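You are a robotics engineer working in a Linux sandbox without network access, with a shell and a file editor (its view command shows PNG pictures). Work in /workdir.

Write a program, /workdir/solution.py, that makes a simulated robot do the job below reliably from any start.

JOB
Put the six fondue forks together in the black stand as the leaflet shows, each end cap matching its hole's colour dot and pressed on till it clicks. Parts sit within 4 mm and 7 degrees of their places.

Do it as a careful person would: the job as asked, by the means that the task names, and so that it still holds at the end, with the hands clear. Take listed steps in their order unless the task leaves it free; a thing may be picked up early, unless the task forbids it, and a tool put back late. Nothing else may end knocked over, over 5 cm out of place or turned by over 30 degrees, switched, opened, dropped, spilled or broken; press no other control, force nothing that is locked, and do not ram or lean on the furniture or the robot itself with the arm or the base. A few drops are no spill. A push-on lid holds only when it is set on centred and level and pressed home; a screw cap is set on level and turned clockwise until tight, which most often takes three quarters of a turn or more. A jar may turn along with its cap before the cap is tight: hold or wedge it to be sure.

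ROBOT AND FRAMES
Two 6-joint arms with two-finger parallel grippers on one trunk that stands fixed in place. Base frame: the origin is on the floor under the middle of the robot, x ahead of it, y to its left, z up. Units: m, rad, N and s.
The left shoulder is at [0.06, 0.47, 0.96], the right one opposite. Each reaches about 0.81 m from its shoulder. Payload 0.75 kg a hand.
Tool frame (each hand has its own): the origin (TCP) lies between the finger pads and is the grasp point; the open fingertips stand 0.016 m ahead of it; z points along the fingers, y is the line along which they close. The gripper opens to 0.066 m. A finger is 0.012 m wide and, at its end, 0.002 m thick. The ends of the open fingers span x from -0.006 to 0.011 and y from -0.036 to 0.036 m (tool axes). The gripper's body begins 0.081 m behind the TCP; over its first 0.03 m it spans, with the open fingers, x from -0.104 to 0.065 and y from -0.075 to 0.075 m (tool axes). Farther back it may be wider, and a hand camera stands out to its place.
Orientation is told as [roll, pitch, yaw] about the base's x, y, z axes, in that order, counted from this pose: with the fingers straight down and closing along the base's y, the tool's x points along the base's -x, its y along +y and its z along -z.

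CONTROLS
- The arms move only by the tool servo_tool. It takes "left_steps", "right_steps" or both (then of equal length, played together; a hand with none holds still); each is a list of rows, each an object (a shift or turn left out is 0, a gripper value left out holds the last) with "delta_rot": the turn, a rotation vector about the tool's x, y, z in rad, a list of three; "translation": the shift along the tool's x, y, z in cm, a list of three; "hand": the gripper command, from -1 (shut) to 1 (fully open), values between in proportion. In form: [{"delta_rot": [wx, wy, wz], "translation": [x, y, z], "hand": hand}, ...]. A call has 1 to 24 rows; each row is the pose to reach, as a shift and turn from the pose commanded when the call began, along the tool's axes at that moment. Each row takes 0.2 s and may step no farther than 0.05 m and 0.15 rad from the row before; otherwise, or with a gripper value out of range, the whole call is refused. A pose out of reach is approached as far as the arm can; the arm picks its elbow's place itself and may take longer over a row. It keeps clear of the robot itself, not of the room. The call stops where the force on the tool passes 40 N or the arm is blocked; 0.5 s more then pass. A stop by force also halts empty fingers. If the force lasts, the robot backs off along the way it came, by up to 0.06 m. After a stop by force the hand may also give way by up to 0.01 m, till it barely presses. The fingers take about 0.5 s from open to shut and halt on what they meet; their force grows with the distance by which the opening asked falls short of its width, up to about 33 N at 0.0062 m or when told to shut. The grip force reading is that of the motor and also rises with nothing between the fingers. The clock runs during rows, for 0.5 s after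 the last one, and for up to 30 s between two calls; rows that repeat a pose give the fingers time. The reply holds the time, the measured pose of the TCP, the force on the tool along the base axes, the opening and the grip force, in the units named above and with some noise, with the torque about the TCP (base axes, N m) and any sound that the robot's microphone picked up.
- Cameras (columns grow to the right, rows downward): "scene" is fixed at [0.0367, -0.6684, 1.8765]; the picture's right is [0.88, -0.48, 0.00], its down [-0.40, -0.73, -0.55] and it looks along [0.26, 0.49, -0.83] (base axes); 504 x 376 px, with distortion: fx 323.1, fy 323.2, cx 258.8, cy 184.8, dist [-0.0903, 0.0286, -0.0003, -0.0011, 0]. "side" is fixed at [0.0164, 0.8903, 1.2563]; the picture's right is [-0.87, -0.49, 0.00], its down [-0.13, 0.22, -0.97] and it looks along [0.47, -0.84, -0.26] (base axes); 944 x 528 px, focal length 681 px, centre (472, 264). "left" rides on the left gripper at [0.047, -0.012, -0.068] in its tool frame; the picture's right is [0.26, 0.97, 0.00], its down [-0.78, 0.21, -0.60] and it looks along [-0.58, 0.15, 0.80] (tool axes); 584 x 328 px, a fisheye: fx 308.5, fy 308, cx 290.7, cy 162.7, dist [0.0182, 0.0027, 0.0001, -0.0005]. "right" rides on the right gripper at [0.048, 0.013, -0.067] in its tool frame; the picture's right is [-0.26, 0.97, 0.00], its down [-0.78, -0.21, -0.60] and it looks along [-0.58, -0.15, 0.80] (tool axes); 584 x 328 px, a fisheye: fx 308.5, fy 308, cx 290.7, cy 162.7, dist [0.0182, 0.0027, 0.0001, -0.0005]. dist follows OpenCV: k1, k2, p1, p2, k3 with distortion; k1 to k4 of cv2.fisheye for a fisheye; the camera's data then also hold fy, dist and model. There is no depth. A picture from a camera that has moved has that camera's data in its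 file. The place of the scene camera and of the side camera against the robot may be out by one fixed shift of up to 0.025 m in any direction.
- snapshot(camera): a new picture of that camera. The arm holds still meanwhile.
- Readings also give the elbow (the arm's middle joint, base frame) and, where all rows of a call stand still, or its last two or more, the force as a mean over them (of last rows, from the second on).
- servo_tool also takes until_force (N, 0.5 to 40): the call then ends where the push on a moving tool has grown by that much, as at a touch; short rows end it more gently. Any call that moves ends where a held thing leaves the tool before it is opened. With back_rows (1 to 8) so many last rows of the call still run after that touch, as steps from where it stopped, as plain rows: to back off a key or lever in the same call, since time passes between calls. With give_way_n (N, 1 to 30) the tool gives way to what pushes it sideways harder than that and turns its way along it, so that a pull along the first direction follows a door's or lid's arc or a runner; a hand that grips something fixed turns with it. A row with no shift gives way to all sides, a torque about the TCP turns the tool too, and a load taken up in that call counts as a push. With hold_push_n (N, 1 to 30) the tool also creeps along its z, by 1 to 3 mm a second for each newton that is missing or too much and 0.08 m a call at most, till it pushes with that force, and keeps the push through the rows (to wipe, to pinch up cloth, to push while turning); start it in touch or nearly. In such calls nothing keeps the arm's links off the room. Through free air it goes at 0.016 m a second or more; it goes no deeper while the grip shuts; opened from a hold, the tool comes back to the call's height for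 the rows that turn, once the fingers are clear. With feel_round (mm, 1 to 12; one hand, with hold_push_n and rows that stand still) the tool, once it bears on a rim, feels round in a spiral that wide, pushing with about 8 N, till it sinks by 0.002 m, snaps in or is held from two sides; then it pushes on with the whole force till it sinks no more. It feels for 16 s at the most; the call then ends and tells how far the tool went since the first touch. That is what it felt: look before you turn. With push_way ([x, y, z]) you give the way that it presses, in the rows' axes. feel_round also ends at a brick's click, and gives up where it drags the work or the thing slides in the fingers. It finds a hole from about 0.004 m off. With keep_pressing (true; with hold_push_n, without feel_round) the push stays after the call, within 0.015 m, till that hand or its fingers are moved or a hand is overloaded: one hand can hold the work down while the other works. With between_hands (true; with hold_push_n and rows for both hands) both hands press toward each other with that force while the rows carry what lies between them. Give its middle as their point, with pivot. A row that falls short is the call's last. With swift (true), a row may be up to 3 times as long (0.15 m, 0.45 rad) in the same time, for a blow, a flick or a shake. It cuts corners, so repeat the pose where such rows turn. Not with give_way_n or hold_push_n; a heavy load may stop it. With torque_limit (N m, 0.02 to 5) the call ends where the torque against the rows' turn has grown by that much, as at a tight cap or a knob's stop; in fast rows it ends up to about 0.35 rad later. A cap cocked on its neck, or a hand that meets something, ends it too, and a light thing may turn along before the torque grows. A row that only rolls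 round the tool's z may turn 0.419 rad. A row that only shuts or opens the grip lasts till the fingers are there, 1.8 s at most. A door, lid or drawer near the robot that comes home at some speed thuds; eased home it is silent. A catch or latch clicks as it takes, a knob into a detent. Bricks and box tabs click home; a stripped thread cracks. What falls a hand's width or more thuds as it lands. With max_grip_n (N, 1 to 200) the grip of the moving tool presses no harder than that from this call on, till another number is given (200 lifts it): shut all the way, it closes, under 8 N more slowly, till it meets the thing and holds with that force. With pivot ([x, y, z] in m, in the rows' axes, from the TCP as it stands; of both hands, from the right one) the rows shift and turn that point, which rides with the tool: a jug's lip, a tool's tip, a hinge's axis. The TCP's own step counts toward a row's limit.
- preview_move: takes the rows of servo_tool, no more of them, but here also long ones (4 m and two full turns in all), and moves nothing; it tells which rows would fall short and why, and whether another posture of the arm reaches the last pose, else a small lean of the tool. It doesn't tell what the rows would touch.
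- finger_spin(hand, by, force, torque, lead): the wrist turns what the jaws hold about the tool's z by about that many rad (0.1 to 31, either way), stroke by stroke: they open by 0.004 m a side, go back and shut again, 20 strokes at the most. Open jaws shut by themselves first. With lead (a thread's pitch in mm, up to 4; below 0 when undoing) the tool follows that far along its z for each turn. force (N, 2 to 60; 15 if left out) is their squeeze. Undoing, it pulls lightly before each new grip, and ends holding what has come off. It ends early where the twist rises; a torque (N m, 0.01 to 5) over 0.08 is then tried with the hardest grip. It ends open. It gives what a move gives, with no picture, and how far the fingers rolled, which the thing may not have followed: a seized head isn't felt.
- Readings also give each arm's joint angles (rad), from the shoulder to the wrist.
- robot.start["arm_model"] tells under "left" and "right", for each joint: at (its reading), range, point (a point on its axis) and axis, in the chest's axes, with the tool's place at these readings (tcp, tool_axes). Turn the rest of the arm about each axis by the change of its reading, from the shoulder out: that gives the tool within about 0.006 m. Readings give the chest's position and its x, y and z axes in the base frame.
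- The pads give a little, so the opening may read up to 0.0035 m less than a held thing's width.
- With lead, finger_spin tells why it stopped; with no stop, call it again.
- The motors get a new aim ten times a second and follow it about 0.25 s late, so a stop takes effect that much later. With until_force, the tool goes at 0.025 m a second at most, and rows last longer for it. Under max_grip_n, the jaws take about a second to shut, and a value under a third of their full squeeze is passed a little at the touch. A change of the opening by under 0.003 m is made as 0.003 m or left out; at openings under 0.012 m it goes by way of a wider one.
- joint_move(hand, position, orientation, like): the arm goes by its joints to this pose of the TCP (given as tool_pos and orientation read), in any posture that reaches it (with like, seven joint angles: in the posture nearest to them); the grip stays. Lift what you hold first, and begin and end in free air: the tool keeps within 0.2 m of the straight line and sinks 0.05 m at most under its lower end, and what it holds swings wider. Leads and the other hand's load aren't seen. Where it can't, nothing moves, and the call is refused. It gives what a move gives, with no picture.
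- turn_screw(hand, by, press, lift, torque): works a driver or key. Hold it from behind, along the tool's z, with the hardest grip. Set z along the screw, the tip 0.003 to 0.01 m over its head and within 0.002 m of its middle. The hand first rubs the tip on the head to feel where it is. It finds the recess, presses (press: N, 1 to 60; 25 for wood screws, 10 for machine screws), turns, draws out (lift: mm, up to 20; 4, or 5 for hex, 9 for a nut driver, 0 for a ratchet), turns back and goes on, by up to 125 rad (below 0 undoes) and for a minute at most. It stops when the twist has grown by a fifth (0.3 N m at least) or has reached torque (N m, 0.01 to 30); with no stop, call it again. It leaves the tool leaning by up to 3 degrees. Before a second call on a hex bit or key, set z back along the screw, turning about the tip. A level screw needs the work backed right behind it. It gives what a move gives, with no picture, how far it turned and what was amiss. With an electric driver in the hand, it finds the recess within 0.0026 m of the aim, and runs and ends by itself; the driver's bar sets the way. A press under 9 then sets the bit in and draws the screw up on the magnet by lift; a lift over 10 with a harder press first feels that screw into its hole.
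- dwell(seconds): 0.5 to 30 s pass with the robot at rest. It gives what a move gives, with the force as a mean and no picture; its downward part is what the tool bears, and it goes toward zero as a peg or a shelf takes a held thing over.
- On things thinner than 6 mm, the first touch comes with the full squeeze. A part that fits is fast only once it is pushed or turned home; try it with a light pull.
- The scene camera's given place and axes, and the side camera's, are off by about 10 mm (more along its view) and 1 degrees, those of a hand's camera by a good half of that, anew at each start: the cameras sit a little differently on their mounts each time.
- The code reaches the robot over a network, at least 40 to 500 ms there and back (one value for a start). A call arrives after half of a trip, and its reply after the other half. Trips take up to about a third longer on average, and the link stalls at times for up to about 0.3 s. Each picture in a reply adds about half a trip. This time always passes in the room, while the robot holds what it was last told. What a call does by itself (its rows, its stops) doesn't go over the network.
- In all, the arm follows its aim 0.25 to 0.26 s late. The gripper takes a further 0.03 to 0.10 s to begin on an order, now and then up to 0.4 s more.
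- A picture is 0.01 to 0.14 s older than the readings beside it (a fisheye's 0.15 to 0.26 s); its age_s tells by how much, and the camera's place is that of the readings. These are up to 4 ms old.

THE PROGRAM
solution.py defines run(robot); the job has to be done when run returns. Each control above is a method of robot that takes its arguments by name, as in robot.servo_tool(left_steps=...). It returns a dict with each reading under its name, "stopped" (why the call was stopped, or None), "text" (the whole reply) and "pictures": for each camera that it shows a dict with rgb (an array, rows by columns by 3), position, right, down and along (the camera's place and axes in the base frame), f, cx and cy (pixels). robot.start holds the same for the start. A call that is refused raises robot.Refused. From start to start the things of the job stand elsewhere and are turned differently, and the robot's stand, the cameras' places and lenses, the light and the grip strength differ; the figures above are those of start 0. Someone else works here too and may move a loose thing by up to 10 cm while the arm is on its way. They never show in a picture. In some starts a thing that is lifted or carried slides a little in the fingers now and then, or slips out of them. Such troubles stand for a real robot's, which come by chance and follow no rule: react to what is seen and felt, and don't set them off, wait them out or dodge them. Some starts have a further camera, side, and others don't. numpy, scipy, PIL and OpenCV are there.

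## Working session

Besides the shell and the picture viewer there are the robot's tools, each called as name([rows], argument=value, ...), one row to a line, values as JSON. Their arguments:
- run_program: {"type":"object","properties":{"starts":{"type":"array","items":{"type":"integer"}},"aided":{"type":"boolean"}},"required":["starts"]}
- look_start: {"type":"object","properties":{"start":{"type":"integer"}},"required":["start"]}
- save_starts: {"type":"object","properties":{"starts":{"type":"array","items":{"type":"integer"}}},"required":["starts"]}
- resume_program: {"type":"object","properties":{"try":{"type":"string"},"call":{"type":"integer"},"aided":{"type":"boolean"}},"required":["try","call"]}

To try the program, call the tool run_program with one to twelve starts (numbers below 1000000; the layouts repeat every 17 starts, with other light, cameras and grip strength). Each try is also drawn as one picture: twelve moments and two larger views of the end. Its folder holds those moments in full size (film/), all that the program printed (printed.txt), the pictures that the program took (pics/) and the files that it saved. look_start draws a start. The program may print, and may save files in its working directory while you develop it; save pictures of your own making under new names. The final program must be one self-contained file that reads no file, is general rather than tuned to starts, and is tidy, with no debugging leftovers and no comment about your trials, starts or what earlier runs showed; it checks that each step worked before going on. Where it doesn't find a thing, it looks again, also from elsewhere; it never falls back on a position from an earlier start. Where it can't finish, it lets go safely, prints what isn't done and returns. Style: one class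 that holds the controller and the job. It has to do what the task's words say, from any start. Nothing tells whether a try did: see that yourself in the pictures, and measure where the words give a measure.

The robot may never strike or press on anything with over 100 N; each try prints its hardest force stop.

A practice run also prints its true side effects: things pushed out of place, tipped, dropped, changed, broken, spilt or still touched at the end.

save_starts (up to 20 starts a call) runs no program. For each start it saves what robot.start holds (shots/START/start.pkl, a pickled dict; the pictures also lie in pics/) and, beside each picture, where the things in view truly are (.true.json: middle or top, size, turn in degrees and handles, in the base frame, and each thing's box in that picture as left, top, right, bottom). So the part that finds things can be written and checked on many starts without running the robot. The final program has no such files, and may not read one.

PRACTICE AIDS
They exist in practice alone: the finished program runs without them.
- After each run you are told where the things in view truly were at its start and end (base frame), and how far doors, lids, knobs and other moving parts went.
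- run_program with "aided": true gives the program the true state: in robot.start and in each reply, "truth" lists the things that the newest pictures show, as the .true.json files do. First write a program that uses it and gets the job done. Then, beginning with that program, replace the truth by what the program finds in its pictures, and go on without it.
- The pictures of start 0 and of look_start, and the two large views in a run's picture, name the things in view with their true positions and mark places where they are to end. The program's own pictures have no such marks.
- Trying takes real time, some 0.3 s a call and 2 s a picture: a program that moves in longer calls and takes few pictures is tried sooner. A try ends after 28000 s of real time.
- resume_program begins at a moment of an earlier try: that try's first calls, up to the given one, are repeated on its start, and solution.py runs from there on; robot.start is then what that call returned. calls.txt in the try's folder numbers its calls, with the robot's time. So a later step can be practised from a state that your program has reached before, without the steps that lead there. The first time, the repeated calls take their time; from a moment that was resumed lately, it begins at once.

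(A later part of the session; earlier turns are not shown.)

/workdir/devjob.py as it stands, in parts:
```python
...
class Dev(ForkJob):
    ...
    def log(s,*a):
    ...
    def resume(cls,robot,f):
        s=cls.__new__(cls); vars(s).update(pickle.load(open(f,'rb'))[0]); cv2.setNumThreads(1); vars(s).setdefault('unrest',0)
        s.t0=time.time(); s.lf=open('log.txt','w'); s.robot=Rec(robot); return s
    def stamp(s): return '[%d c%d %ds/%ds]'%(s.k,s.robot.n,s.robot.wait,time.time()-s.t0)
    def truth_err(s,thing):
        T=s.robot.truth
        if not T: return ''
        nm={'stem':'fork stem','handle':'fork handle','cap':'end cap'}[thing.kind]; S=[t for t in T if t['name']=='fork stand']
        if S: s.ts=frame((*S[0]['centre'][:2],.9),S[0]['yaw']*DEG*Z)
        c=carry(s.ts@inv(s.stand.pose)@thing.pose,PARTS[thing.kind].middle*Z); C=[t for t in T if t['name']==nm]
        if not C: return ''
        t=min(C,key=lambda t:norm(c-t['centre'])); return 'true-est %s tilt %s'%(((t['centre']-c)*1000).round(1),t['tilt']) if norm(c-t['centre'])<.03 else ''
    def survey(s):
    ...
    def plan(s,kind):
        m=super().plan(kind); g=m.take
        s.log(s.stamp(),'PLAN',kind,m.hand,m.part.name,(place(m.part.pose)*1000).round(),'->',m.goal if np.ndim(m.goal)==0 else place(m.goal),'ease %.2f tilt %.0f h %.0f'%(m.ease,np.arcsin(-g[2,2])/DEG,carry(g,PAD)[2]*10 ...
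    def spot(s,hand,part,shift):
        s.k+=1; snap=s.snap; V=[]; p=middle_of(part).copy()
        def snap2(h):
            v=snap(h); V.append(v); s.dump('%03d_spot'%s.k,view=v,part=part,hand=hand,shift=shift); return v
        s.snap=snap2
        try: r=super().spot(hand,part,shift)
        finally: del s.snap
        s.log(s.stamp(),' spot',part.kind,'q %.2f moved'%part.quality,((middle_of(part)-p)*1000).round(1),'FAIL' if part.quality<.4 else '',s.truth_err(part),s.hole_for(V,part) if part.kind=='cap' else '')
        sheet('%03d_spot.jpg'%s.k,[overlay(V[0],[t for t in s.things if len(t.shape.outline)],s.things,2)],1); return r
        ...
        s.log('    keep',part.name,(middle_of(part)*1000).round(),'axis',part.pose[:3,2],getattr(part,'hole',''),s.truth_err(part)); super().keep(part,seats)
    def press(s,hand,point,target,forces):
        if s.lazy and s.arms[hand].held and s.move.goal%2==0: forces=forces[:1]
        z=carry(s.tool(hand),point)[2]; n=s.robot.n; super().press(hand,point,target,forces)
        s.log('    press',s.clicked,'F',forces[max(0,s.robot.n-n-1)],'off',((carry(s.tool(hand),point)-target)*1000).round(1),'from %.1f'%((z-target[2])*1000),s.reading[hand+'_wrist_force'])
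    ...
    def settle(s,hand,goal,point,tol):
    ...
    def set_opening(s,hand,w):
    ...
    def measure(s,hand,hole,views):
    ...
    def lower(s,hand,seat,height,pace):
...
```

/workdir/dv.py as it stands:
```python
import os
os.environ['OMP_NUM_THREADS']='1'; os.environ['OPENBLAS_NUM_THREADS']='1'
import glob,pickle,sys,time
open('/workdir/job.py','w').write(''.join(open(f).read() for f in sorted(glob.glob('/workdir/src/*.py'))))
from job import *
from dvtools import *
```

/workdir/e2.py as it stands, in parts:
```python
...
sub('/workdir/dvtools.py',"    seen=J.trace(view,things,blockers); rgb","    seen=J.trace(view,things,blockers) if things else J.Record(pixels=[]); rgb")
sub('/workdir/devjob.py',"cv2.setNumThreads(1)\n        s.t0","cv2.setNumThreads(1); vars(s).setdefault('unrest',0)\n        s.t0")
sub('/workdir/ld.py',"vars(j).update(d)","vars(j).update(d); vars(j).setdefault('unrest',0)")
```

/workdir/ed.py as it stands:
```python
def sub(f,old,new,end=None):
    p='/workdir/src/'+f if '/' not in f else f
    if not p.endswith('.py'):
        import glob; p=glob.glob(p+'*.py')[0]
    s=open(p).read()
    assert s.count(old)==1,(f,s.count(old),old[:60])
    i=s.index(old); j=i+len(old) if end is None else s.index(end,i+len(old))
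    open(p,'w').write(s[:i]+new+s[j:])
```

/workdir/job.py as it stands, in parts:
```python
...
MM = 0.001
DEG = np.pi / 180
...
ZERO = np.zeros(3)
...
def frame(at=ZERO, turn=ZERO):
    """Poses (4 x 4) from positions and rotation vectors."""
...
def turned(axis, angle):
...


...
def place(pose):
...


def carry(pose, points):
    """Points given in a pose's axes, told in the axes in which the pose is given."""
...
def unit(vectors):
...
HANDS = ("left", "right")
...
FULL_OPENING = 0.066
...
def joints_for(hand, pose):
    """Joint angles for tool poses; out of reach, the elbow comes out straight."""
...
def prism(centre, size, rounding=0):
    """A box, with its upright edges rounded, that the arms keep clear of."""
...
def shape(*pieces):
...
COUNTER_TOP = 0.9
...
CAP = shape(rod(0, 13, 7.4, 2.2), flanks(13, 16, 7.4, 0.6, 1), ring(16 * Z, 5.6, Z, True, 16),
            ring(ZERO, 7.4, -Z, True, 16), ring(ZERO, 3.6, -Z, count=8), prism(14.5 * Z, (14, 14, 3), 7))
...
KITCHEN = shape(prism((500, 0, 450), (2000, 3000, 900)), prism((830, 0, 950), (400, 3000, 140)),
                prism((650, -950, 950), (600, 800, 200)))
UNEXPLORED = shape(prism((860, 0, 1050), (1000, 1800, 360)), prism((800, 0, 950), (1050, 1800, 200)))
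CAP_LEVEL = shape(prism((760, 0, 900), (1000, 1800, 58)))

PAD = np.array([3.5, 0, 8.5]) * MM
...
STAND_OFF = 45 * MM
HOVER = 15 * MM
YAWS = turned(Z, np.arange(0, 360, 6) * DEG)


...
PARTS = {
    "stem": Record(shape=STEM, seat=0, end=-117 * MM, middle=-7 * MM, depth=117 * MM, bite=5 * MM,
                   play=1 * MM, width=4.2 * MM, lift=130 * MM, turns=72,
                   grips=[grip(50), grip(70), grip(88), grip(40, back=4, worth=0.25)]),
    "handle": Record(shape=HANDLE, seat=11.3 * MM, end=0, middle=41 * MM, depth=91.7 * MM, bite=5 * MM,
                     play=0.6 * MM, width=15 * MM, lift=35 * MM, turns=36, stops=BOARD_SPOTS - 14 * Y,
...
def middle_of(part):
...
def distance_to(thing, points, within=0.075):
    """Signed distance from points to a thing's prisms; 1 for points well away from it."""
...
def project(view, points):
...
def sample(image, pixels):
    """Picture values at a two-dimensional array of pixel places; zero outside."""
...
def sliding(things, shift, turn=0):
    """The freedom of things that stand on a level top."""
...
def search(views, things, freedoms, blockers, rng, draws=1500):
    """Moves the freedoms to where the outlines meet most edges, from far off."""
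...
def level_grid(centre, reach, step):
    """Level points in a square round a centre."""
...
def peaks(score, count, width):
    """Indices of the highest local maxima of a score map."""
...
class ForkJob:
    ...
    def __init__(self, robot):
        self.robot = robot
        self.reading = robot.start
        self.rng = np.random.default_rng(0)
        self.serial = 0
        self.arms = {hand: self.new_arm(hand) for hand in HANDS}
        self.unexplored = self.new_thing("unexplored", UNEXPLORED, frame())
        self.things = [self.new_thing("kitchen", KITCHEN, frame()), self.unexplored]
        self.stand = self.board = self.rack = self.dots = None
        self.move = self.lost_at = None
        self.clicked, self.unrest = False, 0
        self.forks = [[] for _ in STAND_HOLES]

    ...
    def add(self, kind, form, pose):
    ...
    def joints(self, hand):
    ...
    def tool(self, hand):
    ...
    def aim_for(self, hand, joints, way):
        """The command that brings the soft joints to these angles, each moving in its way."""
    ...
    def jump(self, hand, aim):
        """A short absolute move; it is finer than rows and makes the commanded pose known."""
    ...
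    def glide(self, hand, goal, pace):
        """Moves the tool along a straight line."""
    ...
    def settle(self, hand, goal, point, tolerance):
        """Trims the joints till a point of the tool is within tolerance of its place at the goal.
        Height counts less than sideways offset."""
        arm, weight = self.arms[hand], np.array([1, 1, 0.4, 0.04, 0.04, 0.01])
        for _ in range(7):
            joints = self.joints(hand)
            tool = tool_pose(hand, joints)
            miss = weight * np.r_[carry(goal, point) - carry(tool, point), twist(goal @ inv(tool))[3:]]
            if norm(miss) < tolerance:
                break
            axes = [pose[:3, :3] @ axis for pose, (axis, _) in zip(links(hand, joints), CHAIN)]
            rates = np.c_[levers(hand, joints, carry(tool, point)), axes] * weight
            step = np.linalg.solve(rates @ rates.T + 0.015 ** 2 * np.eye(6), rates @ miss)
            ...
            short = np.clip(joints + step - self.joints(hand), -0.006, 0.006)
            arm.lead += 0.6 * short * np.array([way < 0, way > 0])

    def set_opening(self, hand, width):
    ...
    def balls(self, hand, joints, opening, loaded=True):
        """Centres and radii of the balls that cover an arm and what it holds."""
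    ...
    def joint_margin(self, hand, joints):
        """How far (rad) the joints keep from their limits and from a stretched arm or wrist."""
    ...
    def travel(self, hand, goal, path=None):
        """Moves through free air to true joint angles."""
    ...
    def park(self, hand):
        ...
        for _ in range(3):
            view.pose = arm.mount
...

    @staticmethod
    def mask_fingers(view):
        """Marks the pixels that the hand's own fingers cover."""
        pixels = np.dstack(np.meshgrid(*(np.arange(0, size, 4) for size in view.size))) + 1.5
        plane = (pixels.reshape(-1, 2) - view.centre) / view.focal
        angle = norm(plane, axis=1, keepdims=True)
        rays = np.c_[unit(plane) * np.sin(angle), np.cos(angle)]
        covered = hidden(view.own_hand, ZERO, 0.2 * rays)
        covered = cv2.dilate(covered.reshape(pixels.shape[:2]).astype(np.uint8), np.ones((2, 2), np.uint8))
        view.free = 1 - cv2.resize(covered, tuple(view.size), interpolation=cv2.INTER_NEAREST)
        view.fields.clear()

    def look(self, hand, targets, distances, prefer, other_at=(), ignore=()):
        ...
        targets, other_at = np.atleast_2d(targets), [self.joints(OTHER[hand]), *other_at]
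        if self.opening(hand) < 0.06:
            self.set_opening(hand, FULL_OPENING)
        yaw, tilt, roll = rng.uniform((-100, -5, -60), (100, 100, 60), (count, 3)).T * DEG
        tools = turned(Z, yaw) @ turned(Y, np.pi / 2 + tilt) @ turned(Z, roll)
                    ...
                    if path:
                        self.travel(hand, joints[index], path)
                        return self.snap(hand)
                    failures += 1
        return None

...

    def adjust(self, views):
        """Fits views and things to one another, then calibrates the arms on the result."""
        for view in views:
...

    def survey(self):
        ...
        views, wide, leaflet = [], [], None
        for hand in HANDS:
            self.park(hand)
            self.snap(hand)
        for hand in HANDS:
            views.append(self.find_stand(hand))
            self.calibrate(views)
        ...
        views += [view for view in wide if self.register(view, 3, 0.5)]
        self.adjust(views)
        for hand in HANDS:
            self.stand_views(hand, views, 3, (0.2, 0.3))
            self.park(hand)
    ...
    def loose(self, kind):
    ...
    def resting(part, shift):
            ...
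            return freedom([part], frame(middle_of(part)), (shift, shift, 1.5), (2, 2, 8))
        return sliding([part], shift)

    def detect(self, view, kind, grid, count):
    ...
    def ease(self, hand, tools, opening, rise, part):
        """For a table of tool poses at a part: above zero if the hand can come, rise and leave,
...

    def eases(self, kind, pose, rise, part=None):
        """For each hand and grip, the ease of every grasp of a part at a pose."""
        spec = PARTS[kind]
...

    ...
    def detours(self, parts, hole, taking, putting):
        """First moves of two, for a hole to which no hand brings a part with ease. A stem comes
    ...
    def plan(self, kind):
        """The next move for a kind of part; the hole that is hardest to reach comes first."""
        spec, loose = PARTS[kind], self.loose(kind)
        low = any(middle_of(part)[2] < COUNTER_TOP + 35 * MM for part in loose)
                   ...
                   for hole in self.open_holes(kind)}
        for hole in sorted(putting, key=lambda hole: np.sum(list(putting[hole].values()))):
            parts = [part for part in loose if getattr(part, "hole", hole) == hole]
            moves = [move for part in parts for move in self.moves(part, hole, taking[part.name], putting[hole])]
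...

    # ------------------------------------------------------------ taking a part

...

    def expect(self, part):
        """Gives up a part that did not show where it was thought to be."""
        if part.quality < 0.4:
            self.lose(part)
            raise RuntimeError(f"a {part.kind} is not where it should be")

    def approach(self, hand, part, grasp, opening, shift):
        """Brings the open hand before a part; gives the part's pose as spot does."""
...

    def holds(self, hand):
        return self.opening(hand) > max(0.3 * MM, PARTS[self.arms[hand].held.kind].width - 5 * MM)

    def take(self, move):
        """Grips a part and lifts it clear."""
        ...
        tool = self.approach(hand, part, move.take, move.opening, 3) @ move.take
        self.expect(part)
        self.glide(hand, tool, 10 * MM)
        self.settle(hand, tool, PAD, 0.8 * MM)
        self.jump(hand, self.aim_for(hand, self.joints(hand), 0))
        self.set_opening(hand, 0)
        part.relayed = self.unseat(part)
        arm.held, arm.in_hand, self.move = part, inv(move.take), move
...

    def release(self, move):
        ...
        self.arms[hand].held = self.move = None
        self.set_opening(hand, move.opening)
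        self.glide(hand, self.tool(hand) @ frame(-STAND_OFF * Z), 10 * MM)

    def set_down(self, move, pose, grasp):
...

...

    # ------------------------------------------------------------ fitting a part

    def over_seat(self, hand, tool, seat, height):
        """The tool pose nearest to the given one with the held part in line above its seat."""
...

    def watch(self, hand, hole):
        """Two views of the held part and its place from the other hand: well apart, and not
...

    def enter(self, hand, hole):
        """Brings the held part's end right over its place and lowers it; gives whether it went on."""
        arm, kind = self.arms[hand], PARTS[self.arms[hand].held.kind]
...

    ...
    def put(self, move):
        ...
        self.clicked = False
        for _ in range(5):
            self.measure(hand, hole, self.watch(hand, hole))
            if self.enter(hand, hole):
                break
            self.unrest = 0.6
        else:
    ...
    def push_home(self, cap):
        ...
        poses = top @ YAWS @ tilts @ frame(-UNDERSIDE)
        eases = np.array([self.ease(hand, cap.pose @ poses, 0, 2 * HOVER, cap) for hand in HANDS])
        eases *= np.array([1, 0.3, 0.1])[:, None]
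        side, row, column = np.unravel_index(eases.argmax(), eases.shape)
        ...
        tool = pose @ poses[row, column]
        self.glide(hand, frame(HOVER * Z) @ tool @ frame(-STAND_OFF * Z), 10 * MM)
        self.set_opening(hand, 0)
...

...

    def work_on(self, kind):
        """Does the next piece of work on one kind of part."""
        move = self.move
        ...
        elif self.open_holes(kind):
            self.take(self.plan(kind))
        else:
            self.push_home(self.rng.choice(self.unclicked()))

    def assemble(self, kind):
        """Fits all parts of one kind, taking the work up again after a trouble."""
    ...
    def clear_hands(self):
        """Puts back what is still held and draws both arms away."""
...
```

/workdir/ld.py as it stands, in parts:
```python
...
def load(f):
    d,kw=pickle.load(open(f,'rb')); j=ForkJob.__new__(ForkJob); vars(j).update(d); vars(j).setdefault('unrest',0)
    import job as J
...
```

```bash
cd /workdir && cat > e3.py <<'E'
from ed import sub
sub('b_','''CAP_LEVEL = shape(''','''JUICER = shape(prism((0, 0, 44), (136, 136, 88), 68), prism((25, -100, 32), (80, 80, 64), 40),
               prism((112, 0, 11), (304, 430, 22)))
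LIME_HEIGHT = 62 * MM
CAP_LEVEL = shape(''')
sub('f_','''    def adjust(self, views):
''','''    def find_juicer(self, views):
        """Finds the glass juicer close behind the work, with its board, by the lime on it."""
        grid, votes = level_grid(np.array([0.65, -0.2, COUNTER_TOP + LIME_HEIGHT]), 0.25, 5 * MM), 0
        for view in views:
            red, green, blue = np.moveaxis(sample(view.rgb, project(view, grid)).astype(float), 2, 0)
            votes = votes + ((green > 1.8 * blue + 10) & (green > 0.85 * red))
        votes = cv2.GaussianBlur(votes.astype(np.float32), (0, 0), 3)
        if votes.max() > 2:
            self.add("juicer", JUICER, frame(grid[peaks(votes, 1, 3)[0]] - LIME_HEIGHT * Z))

    def adjust(self, views):
''')
sub('f_','''        self.adjust(views)
        dots =''','''        self.adjust(views)
        self.find_juicer(views)
        dots =''')
sub('f_','''    @staticmethod
    def resting(part, shift):
''','''    @staticmethod
    def resting(part, shift):
''')
sub('f_','''        return sliding([part], shift)
''','''        return sliding([part], shift, 0 if part.kind in PARTS else 3)
''')
sub('e_','''        if self.opening(hand) < 0.06:
            self.set_opening(hand, FULL_OPENING)
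''','')
sub('e_','''                        self.travel(hand, joints[index], path)
''','''                        self.travel(hand, joints[index], path)
                        if self.opening(hand) < 0.06:
                            self.set_opening(hand, FULL_OPENING)
''')
sub('d_','''            arm.lead += 0.6 * short * np.array([way < 0, way > 0])
''','''            arm.lead = np.clip(arm.lead + 0.6 * short * np.array([way < 0, way > 0]), -0.03, 0.03)
''')
sub('d_','''        self.move = self.lost_at = None
''','''        self.move = self.lost_at = self.rack_home = None
''')
sub('g_','''        """The next move for a kind of part; the hole that is hardest to reach comes first."""
''','''        """The next move for a kind of part, or None. The hole that is hardest to reach comes
        first; moves with next to no room come last."""
''')
sub('g_','''        for hole in sorted(putting, key=lambda hole: np.sum(list(putting[hole].values()))):
''','''        tight = []
        for hole in sorted(putting, key=lambda hole: np.sum(list(putting[hole].values()))):
            parts = [part for part in loose if getattr(part, "hole", hole) == hole]
            moves = [move for part in parts for move in self.moves(part, hole, taking[part.name], putting[hole])]
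            if all(move.ease < 0.15 for move in moves):
                moves += self.detours(parts, hole, taking, putting[hole])
            tight += moves
            if any(move.ease > TIGHT for move in moves):
                break
        return max(tight, key=lambda move: move.ease, default=None)

''',end='    # ------------------------------------------------------------ taking a part')
sub('b_','''HOVER = 15 * MM
''','''HOVER = 15 * MM
TIGHT = 0.05
''')
sub('g_','''    def expect(self, part):
        """Gives up a part that did not show where it was thought to be."""
        if part.quality < 0.4:
''','''    def expect(self, part, least):
        """Gives up a part that did not show where it was thought to be."""
        if part.quality < least:
''')
sub('g_','''    def holds(self, hand):
''','''    def draw_back(self, hand):
        self.glide(hand, self.tool(hand) @ frame(-STAND_OFF * Z), 10 * MM)

    def grip_at(self, hand, tool):
        """Moves the open hand in to a pose and shuts it there."""
        before = self.tool(hand)
        self.glide(hand, tool, 10 * MM)
        if norm(carry(self.tool(hand), PAD) - carry(tool, PAD)) > 11 * MM:
            self.glide(hand, before, 10 * MM)
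            raise RuntimeError(f"something is in the {hand} hand's way")
        self.settle(hand, tool, PAD, 0.8 * MM)
        self.jump(hand, self.aim_for(hand, self.joints(hand), 0))
        self.set_opening(hand, 0)

    def holds(self, hand):
''')
sub('g_','''        self.expect(part)
        self.glide(hand, tool, 10 * MM)
        self.settle(hand, tool, PAD, 0.8 * MM)
        self.jump(hand, self.aim_for(hand, self.joints(hand), 0))
        self.set_opening(hand, 0)
''','''        self.expect(part, 0.4)
        self.grip_at(hand, tool)
''')
sub('g_','''        self.set_opening(hand, move.opening)
        self.glide(hand, self.tool(hand) @ frame(-STAND_OFF * Z), 10 * MM)
''','''        self.set_opening(hand, move.opening)
        self.draw_back(hand)
''')
sub('g_','''            self.expect(part)
''','''            self.expect(part, 0.25)
''')
sub('g_','''    # ------------------------------------------------------------ fitting a part
''','''    def slide_rack(self, shift):
        """Takes the empty rack by a side wall and slides it along the counter."""
        rack, opening = self.rack, 36 * MM
        walls = frame(np.array([(x, -30, 62) for x in (-60.5, 60.5)]) * MM, 90 * DEG * Z)[:, None]
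        poses = walls @ turned(Y, np.arange(90, 140, 6) * DEG) @ frame(-PAD)
        hand, grasp = self.easiest(poses, [
            np.minimum(self.ease(hand, rack.pose @ poses, opening, 0, None),
                       self.ease(hand, frame(shift) @ rack.pose @ poses, opening, 0, rack)) for hand in HANDS])
        self.grip_at(hand, self.approach(hand, rack, grasp, opening, 3) @ grasp)
        start = self.tool(hand)
        try:
            if self.opening(hand) < 5 * MM:
                raise RuntimeError("the rack is not in the hand")
            self.glide(hand, frame(shift) @ start, 6 * MM)
        finally:
            rack.pose = frame((place(self.tool(hand)) - place(start)) * (1, 1, 0)) @ rack.pose
            self.set_opening(hand, opening)
            self.draw_back(hand)
        self.spot(hand, rack, 3)

    # ------------------------------------------------------------ fitting a part
''')
sub('g_','''    def eases(self, kind, pose, rise, part=None):
''','''    @staticmethod
    def easiest(poses, eases):
        """The hand and the pose with the highest ease."""
        side, *index = np.unravel_index(np.argmax(eases), np.shape(eases))
        if not np.any(eases):
            raise RuntimeError("no hand has room for the next step")
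        return HANDS[side], poses[tuple(index)]

    def eases(self, kind, pose, rise, part=None):
''')
sub('g_','''        eases = np.array([self.ease(hand, cap.pose @ poses, 0, 2 * HOVER, cap) for hand in HANDS])
''','''        hand, grasp = self.easiest(poses, [
            self.ease(hand, cap.pose @ poses, 0, 2 * HOVER, cap) * [[1], [0.3], [0.1]] for hand in HANDS])
        pose = self.approach(hand, cap, frame(-HOVER * Z) @ grasp, 30 * MM, 0.5)
        tool, self.clicked = pose @ grasp, False
''',end='        self.glide(hand, frame(HOVER * Z) @ tool @ frame(-STAND_OFF * Z)')
sub('g_','''    def enter(self, hand, hole):
''','''    def enter(self, hand, hole, hop):
        """Brings the held part's end right over its place and lowers it; if it stands on the rim,
        tries again a hop to either side. Gives whether it went on."""
        arm, kind = self.arms[hand], PARTS[self.arms[hand].held.kind]
        seat = self.seat(arm.held.kind, hole)
        for aside in (ZERO, hop, -2 * hop):
            arm.in_hand = frame(-aside @ self.tool(hand)[:3, :3]) @ arm.in_hand
            goal = self.over_seat(hand, self.tool(hand), seat, kind.depth + 4 * MM)
            self.glide(hand, goal, 5 * MM)
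            self.settle(hand, goal, carry(arm.in_hand, kind.end * Z), kind.play)
            if self.lower(hand, seat, kind.depth - 10 * MM, 3 * MM) < kind.depth - kind.bite:
                return True
            self.lower(hand, seat, kind.depth + 8 * MM, 5 * MM)
        arm.in_hand = frame(-hop @ self.tool(hand)[:3, :3]) @ arm.in_hand
        self.lower(hand, seat, kind.depth + HOVER, 5 * MM)
        return False

''',end='    def press')
sub('g_','''        for _ in range(5):
            self.measure(hand, hole, self.watch(hand, hole))
            if self.enter(hand, hole):
                break
''','''        for turn in (0, 90, 0, 45):
            views = self.watch(hand, hole)
            self.measure(hand, hole, views)
            sight = unit(sum(unit(place(part.pose) - place(view.pose)) for view in views) * (1, 1, 0))
            if self.enter(hand, hole, carry(turned(Z, turn * DEG), 2 * MM * sight)):
                break
''')
sub('g_','''    def work_on(self, kind):
''','''    def take_next(self, kind):
        """Takes the next part; a cap that the rack hems in is made room for first."""
        move = self.plan(kind)
        hemmed_in = any(distance_to(self.rack, place(cap.pose)[None], 0.1)[0] < 0.1 for cap in self.loose("cap"))
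        if hemmed_in and self.rack_home is None and (move is None or move.ease < TIGHT):
            home = place(self.rack.pose)
            self.slide_rack(0.12 * Y * np.sign(home[1] - place(self.stand.pose)[1]))
            self.rack_home = home
        elif move:
            self.take(move)
        else:
            raise RuntimeError(f"no {kind} can be brought to its place")

    def work_on(self, kind):
''')
sub('g_','''            self.take(self.plan(kind))
''','''            self.take_next(kind)
''')
sub('g_','''            for hand in HANDS:
                self.park(hand)
        except RuntimeError as trouble:
            print(f"The hands are not clear: {trouble}.")
''','''            if self.rack_home is not None:
                self.slide_rack(self.rack_home - place(self.rack.pose))
            for hand in HANDS:
                self.park(hand)
        except RuntimeError as trouble:
            print(f"The hands are not clear: {trouble}.")
''')
sub('/workdir/devjob.py',"m=super().plan(kind); g=m.take\n","m=super().plan(kind)\n        if m is None: s.log('NO PLAN'); return m\n        g=m.take\n")
sub('/workdir/devjob.py',"        if not T: return ''\n","        if not T or thing.kind not in PARTS: return ''\n")
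sub('/workdir/devjob.py',"p=middle_of(part).copy()\n","mid=lambda t:carry(t.pose,PARTS[t.kind].middle*Z if t.kind in PARTS else ZERO); p=mid(part).copy()\n")
sub('/workdir/devjob.py',"((middle_of(part)-p)*1000).round(1),'FAIL'","((mid(part)-p)*1000).round(1),'FAIL'")
sub('/workdir/devjob.py',"vars(s).setdefault('unrest',0)","vars(s).setdefault('rack_home',None)")
sub('/workdir/ld.py',"vars(j).setdefault('unrest',0)","vars(j).setdefault('rack_home',None)")
E
python3 e3.py; python3 -c "import dv"; cat > t34.py <<'E'
from ld import *
import glob,re
L=np.array([a.lead for f in glob.glob('runs/01[56]*/w30.pkl') for a in load(f)[0].arms.values()]); print('lead',abs(L).max((0,1))*1000)
e=[]
for f in glob.glob('runs/01[56]*/log.txt'):
    T=open(f).read().split('\n')
    e+=[norm(np.array(re.search(r'\[(.*?)\]',T[i-1]).group(1).split(),float)) for i,l in enumerate(T) if l.startswith('    grip') and 'settle' in T[i-1]]
print('glide miss',np.sort(e)[-12:],len(e))
j,_=load('runs/016_start24/w42.pkl'); j.add('juicer',JUICER,frame((.635,-.13,.9))); c=[c for c in j.loose('cap') if norm(place(c.pose)-(.5,-.087,.9))<.02][0]; P=j.rack.pose
for d in [(0,-80),(0,-100),(0,-120),(0,-150),(-40,-100)]:
    j.rack.pose=frame(np.r_[d,0]*MM)@P
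    tk=j.eases('cap',c.pose,PARTS['cap'].lift,c); print(d,{h:[round(float(e.max()),3) for e in E] for h,E in tk.items()})
j,_=load('runs/015_start6/w28.pkl'); j.add('juicer',JUICER,frame((.672,-.085,.9))); c=j.add('cap',CAP,frame((.559,-.047,.9))); j.unexplored.shape=KITCHEN
tk=j.eases('cap',c.pose,PARTS['cap'].lift,c); print('layout 6',{h:[round(float(e.max()),3) for e in E] for h,E in tk.items()},place(j.rack.pose))
E
python3 t34.py
```

```text
lead [ 7.67 17.57 11.64  8.09  8.13  9.84]
glide miss [ 3.22  3.23  3.27  3.4   3.45  3.47  3.48  3.57  3.59  3.72  4.73 18.15] 238
(0, -80) {'left': [0.038, 0.038, 0.03, 0.044, 0.044], 'right': [0.047, 0.287, 0.051, 0.105, 0.116]}
(0, -100) {'left': [0.038, 0.038, 0.03, 0.044, 0.044], 'right': [0.052, 0.295, 0.08, 0.115, 0.118]}
(0, -120) {'left': [0.038, 0.038, 0.03, 0.044, 0.044], 'right': [0.052, 0.307, 0.08, 0.121, 0.119]}
(0, -150) {'left': [0.038, 0.038, 0.03, 0.044, 0.044], 'right': [0.054, 0.314, 0.085, 0.121, 0.119]}
(-40, -100) {'left': [0.038, 0.038, 0.03, 0.044, 0.044], 'right': [0.054, 0.309, 0.084, 0.116, 0.119]}
layout 6 {'left': [0.0, 0.0, 0.0, 0.0, 0.0], 'right': [0.04, 0.036, 0.006, 0.005, 0.047]} [ 0.41 -0.11  0.9 ]
```

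```bash
cd /workdir && cat > e3.py <<'E'
from ed import sub
sub('g_','> 11 * MM:','> 8 * MM:')
sub('g_','self.slide_rack(0.12 * Y','self.slide_rack(0.1 * Y')
sub('d_','-0.03, 0.03)','-0.02, 0.02)')
E
python3 e3.py; cat > t35.py <<'E'
from ld import *
j,_=load('runs/015_start6/w28.pkl'); ju=j.add('juicer',JUICER,frame((.672,-.085,.9))); c=j.add('cap',CAP,frame((.559,-.047,.9))); j.unexplored.shape=KITCHEN
def show(tag):
    tk=j.eases('cap',c.pose,PARTS['cap'].lift,c)['right']; print(tag,[round(float(e.max()),3) for e in tk])
    for k in (0,1,4):
        r,col=np.unravel_index(tk[k].argmax(),tk[k].shape); G=PARTS['cap'].grips[k]; T=c.pose@G.poses[r,col]; out=[]
        for back,up in ((0,0),(.045,0),(0,.018)):
            qq=joints_for('right',frame(up*Z)@T@frame(-back*Z))[None]
            cc,rad=j.balls('right',qq,.015+G.play,False); TH=[t for t in j.things if t is not c]; D=np.array([distance_to(t,cc)[0]-rad for t in TH]); 
            out.append(' '.join('%s:%.1f(b%d)'%(TH[i].kind,D[i].min()*1000,D[i].argmin()) for i in np.argsort(D.min(1))[:3] if TH[i].kind!='unexplored')+' m%.2f'%j.joint_margin('right',qq)[0])
        print('  ',k,'tilt',r*7.5,T[:3,2],' | '.join(out))
show('with'); j.things.remove(ju); show('without'); j.things.append(ju); j.things.remove(j.rack); show('no rack'); print(len(FINGER_BALLS))
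E
python3 t35.py
```

```text
with [0.04, 0.036, 0.006, 0.005, 0.047]
   0 tilt 37.5 [ 0.25  0.75 -0.61] kitchen:0.5(b2) juicer:6.0(b40) m0.46 | rack:0.4(b47) juicer:25.8(b40) m0.55 | juicer:6.0(b40) cap:7.6(b2) rack:7.9(b47) m0.48
   1 tilt 30.0 [ 0.27  0.82 -0.5 ] kitchen:0.1(b48) cap:6.4(b2) m0.47 | rack:8.4(b47) kitchen:22.6(b48) m0.53 | juicer:8.3(b40) cap:9.1(b2) rack:13.5(b47) m0.50
   4 tilt 30.0 [ 0.18  0.85 -0.5 ] kitchen:3.3(b48) cap:3.3(b2) m0.43 | rack:16.1(b47) kitchen:18.5(b44) m0.55 | juicer:4.2(b44) cap:9.7(b2) kitchen:10.4(b44) m0.46
without [0.047, 0.278, 0.068, 0.046, 0.047]
   0 tilt 120.0 [ 0.1   0.49 -0.87] kitchen:0.7(b0) cap:6.5(b22) m0.14 | rack:7.5(b44) kitchen:10.9(b47) m0.21 | kitchen:3.4(b47) rack:6.5(b44) m0.08
   1 tilt 120.0 [ 0.1   0.49 -0.87] kitchen:3.2(b0) cap:6.5(b22) m0.14 | rack:7.9(b44) kitchen:11.9(b47) m0.20 | kitchen:3.4(b47) rack:6.5(b44) m0.07
   4 tilt 30.0 [ 0.18  0.85 -0.5 ] kitchen:3.3(b48) cap:3.3(b2) m0.43 | rack:16.1(b47) kitchen:18.5(b44) m0.55 | cap:9.7(b2) kitchen:10.4(b44) m0.46
no rack [0.05, 0.307, 0.075, 0.057, 0.059]
   0 tilt 120.0 [ 0.49  0.1  -0.87] kitchen:0.7(b0) cap:6.3(b22) m0.27 | cap:30.9(b23) stand:37.7(b42) m0.35 | cap:7.7(b22) kitchen:18.7(b0) m0.22
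   1 tilt 120.0 [ 0.49  0.1  -0.87] kitchen:3.2(b0) cap:6.3(b22) m0.27 | cap:32.9(b22) stand:36.9(b42) m0.34 | cap:9.0(b22) kitchen:21.2(b0) m0.22
   4 tilt 37.5 [ 0.78 -0.16 -0.61] cap:3.8(b2) kitchen:6.4(b2) m0.27 | cap:33.8(b2) kitchen:33.8(b2) m0.36 | cap:9.9(b2) stand:22.4(b18) m0.26
22
```

```bash
cd /workdir && cat > e3.py <<'E'
from ed import sub
sub('g_','place(cap.pose)[None], 0.1)[0] < 0.1 for','place(cap.pose)[None], 0.15)[0] < 0.15 for')
sub('b_','TIGHT = 0.05','TIGHT = 0.06')
E
python3 e3.py; python3 -c "import dv"; cp solution.py stub_full.py; cat > solution.py <<'E'
import sys; sys.path.insert(0,'/workdir')
import os; os.environ['OMP_NUM_THREADS']='1'; os.environ['OPENBLAS_NUM_THREADS']='1'
from devjob import *
import traceback
def run(robot):
    job=Dev.resume(robot,'/workdir/runs/016_start24/w42.pkl')
    job.find_juicer(pickle.load(open('/workdir/runs/016_start24/survey.pkl','rb'))[1]['views'])
    try:
        job.assemble('cap'); job.clear_hands()
    except Exception: print(traceback.format_exc()[-800:])
    print(job.stamp())
E
sed -n '748,752p' runs/016_start24/calls.txt | cut -c1-150
```

```text
748 1851.0 s servo_tool
749 1852.8 s servo_tool
750 1855.6 s servo_tool
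751 1877.5 s servo_tool
752 1879.7 s servo_tool
```

resume_program(try="016_start24", call=750, aided=true)

```text
start 24: the program ran to its end; ended at 2161 s after 116 calls; force stops 0; side effects: none; picture: runs/017_start24/film.png
truly, at the start (base frame, m): fork stand middle [0.505, 0.09, 0.97], turned -90.0 degrees; fork stem middle [0.396, -0.125, 1.023], turned -88.0 degrees; fork handle middle [0.38, 0.199, 0.953], turned -88.0 degrees; fork stem middle [0.438, -0.123, 1.023], turned -88.0 degrees; fork handle middle [0.382, 0.157, 0.953], turned -88.0 degrees; fork stem middle [0.397, -0.165, 1.023], turned -88.0 degrees; fork handle middle [0.384, 0.115, 0.953], turned -88.0 degrees; fork stem middle [0.439, -0.163, 1.023], turned -88.0 degrees; fork handle middle [0.386, 0.073, 0.953], turned -88.0 degrees; fork stem middle [0.399, -0.205, 1.023], turned -88.0 degrees; fork handle middle [0.387, 0.031, 0.953], turned -88.0 degrees; fork stem middle [0.441, -0.203, 1.023], turned -88.0 degrees; fork handle middle [0.389, -0.011, 0.953], turned -88.0 degrees; end cap middle [0.34, 0.071, 0.92], turned -88.0 degrees; end cap middle [0.499, -0.088, 0.908], turned 171.0 degrees; end cap middle [0.329, 0.231, 0.908], turned -133.0 degrees
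truly, at the end (base frame, m): fork stand middle [0.505, 0.09, 0.97], turned -90.0 degrees; fork stem middle [0.505, -0.015, 1.033], turned -26.0 degrees; fork handle middle [0.505, 0.026, 1.093], turned -84.0 degrees; fork stem middle [0.505, 0.195, 1.033], turned -33.0 degrees; fork handle middle [0.505, 0.068, 1.093], turned -80.0 degrees; fork stem middle [0.505, 0.111, 1.033], turned -51.0 degrees; fork handle middle [0.506, 0.111, 1.093], turned -79.0 degrees; fork stem middle [0.505, 0.069, 1.033], turned -60.0 degrees; fork handle middle [0.506, 0.195, 1.093], turned -19.0 degrees; fork stem middle [0.505, 0.027, 1.033], turned -49.0 degrees; fork handle middle [0.505, 0.152, 1.093], turned -76.0 degrees; fork stem middle [0.505, 0.153, 1.033], turned -51.0 degrees; fork handle middle [0.505, -0.014, 1.093], turned -45.0 degrees; end cap middle [0.505, 0.195, 1.143], turned -125.0 degrees; end cap middle [0.505, 0.153, 1.143], turned 147.0 degrees; end cap middle [0.505, 0.111, 1.143], turned -36.0 degrees
[67 c116 389s/459s]
```

```bash
cd /workdir && ls && wc -l src/*.py job.py && cat stub_full.py && tail -60 runs/017_start24/log.txt
```

```text
G.pkl
G1.0.pkl
G1.6.pkl
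__pycache__
an1.py
an2.py
an3.py
an4.py
an5.py
dev.py
devjob.py
dv.py
dvtools.py
e1.py
e2.py
e3.py
ed.py
f1.py
f2.py
f3.py
f4.py
f5.py
f6.py
f7.py
fit0.py
geo.py
job.py
ld.py
mont.py
o1.txt
o2.txt
pics
rec.py
runs
shots
solution.py
src
start0
stub_full.py
t.jpg
t1.py
t10.py
t11.py
t12.py
t13.py
t14.py
t15.py
t16.py
t17.py
t18.py
t19.py
t2.py
t20.py
t21.py
t22.py
t23.py
t24.py
t25.py
t26.py
t27.py
t28.py
t29.py
t3.py
t30.py
t31.py
t32.py
t33.py
t34.py
t35.py
t4.py
t5.py
t6.py
t7.py
t8.py
t9.py
t_list.py
v
   131 src/a_geometry.py
   191 src/b_shapes.py
   288 src/c_vision.py
   241 src/d_motion.py
   161 src/e_looking.py
   278 src/f_survey.py
   438 src/g_work.py
  1728 job.py
  3456 total
import sys; sys.path.insert(0,'/workdir')
import os; os.environ['OMP_NUM_THREADS']='1'; os.environ['OPENBLAS_NUM_THREADS']='1'
from devjob import *
import traceback
def run(robot):
    job=Dev(robot)
    try: job.run()
    except Exception: print(traceback.format_exc()[-500:])
    print(job.stamp())
w43 call 0
[58 c0 0s/20s] PLAN cap left cap 898 [341.  73. 912.] -> 0 ease 0.33 tilt 30 h 12
    settle [-1.1 -0.8  0.4] -> [-1.1 -0.8  0.4] ang 0.81 n 0
[59 c5 25s/46s]  spot cap q 0.70 moved [3.  0.8 0. ]  true-est [-0.4  0.3  0. ] tilt 0 0
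    settle [-0.2  0.2 -0.7] -> [-0.2  0.2 -0.7] ang 0.45 n 0
    grip 13.7 mm 33 N
w44 call 9
[60 c19 72s/95s]  meas q [0.77 0.56 0.51] off [-0.   0.1 25.1] -> [ 1.1 -1.6 27.2] tilt 0.8 seat 0.0 eyes [(241, 61, 8), (323, 17, 9), (87, -5, 21)] true-est [-0.5 -0.2 -0.4] tilt 1
    settle [ 0.2 -0.6 -0.7] -> [-0.1 -0.9  0.7] ang 0.50 n 7
    lower to -1: [0.3 0.3 1.7] F [2.4, -3.4, 5.4] w 13.7
    !! None {'heard': 'snap'}
    press True F 14.487999999999998 off [ 1.  -0.2  0.4] from 1.7 [0.2, 0.9, 16.9]
w45 call 34
NO PLAN
    settle [-1.   0.   0.6] -> [-1.   0.   0.6] ang 0.75 n 0
[61 c39 168s/210s]  spot rack q 0.68 moved [-0.8 -0.8  0. ]   
    settle [-1.3 -1.  -2.6] -> [-0.6 -0.   0.5] ang 0.43 n 2
    grip 9.5 mm 33 N
[62 c50 194s/236s]  spot rack q 0.69 moved [-0.7  0.5  0. ]   
w46 call 50
[62 c50 194s/256s] PLAN cap right cap 1083 [500. -87. 900.] -> [0.35 0.03 0.91] ease 0.20 tilt 38 h 12
    settle [ 0.6 -3.1 -0.8] -> [-0.2  0.1  1.4] ang 0.37 n 1
[63 c55 214s/276s]  spot cap q 0.72 moved [1.2 0.7 0. ]  true-est [-1.7  0.2  0. ] tilt 0 1
    settle [ 0.4 -0.1 -0.9] -> [ 0.4 -0.1 -0.9] ang 0.44 n 0
    grip 14.1 mm 33 N
w47 call 59
    settle [-0.7 -0.1  0.6] -> [-0.7 -0.1  0.6] ang 0.24 n 0
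w48 call 64
[63 c64 234s/301s] PLAN cap left cap 1083 [351.  32. 912.] -> 1 ease 0.33 tilt 30 h 12
    settle [2.7 1.7 1.3] -> [ 0.7 -0.5  2.5] ang 0.81 n 1
[64 c70 248s/315s]  spot cap q 0.70 moved [-0.8 -0.8  0. ]  true-est [-0.4  0.9  0. ] tilt 0 1
    settle [-0.4  1.4 -0.2] -> [0.  0.2 0.1] ang 0.60 n 1
    grip 13.7 mm 32 N
w49 call 75
[65 c86 288s/356s]  meas q [0.74 0.3  0.51] off [-0.3 -0.7 22.9] -> [-1.6 -1.8 22.5] tilt 0.4 seat 0.0 eyes [(256, 62, 11), (299, 21, 12), (86, -1, 20)] true-est [-1.4 -2.4  1.1] tilt 0
    settle [ 0.   0.2 -1.7] -> [-0.1  0.5  0.5] ang 0.28 n 3
    lower to -1: [ 0.8 -0.5  7.4] F [3.8, -4.7, 5.1] w 13.7
    lower to 17: [ 0.4  1.3 16.9] F [-5.4, 4.1, -2.8] w 13.7
    settle [-0.4  0.3  0. ] -> [-0.4  0.3  0. ] ang 0.29 n 0
    lower to -1: [0.5 0.2 0.7] F [0.2, -0.6, 3.3] w 13.7
    !! None {'heard': 'snap'}
    press True F 19.231999999999996 off [ 0.7 -0.  -1.1] from 0.7 [1.0, -1.7, 21.6]
    settle [ 0.7  0.5 -0.1] -> [ 0.7  0.5 -0.1] ang 0.41 n 0
[66 c106 368s/437s]  spot rack q 0.68 moved [0.4 0.5 0. ]   
    settle [ 0.2 -0.3 -1.3] -> [ 0.2 -0.3 -1.3] ang 0.38 n 0
    grip 9.5 mm 32 N
[67 c114 384s/453s]  spot rack q 0.68 moved [0.4 0.6 0. ]   
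```

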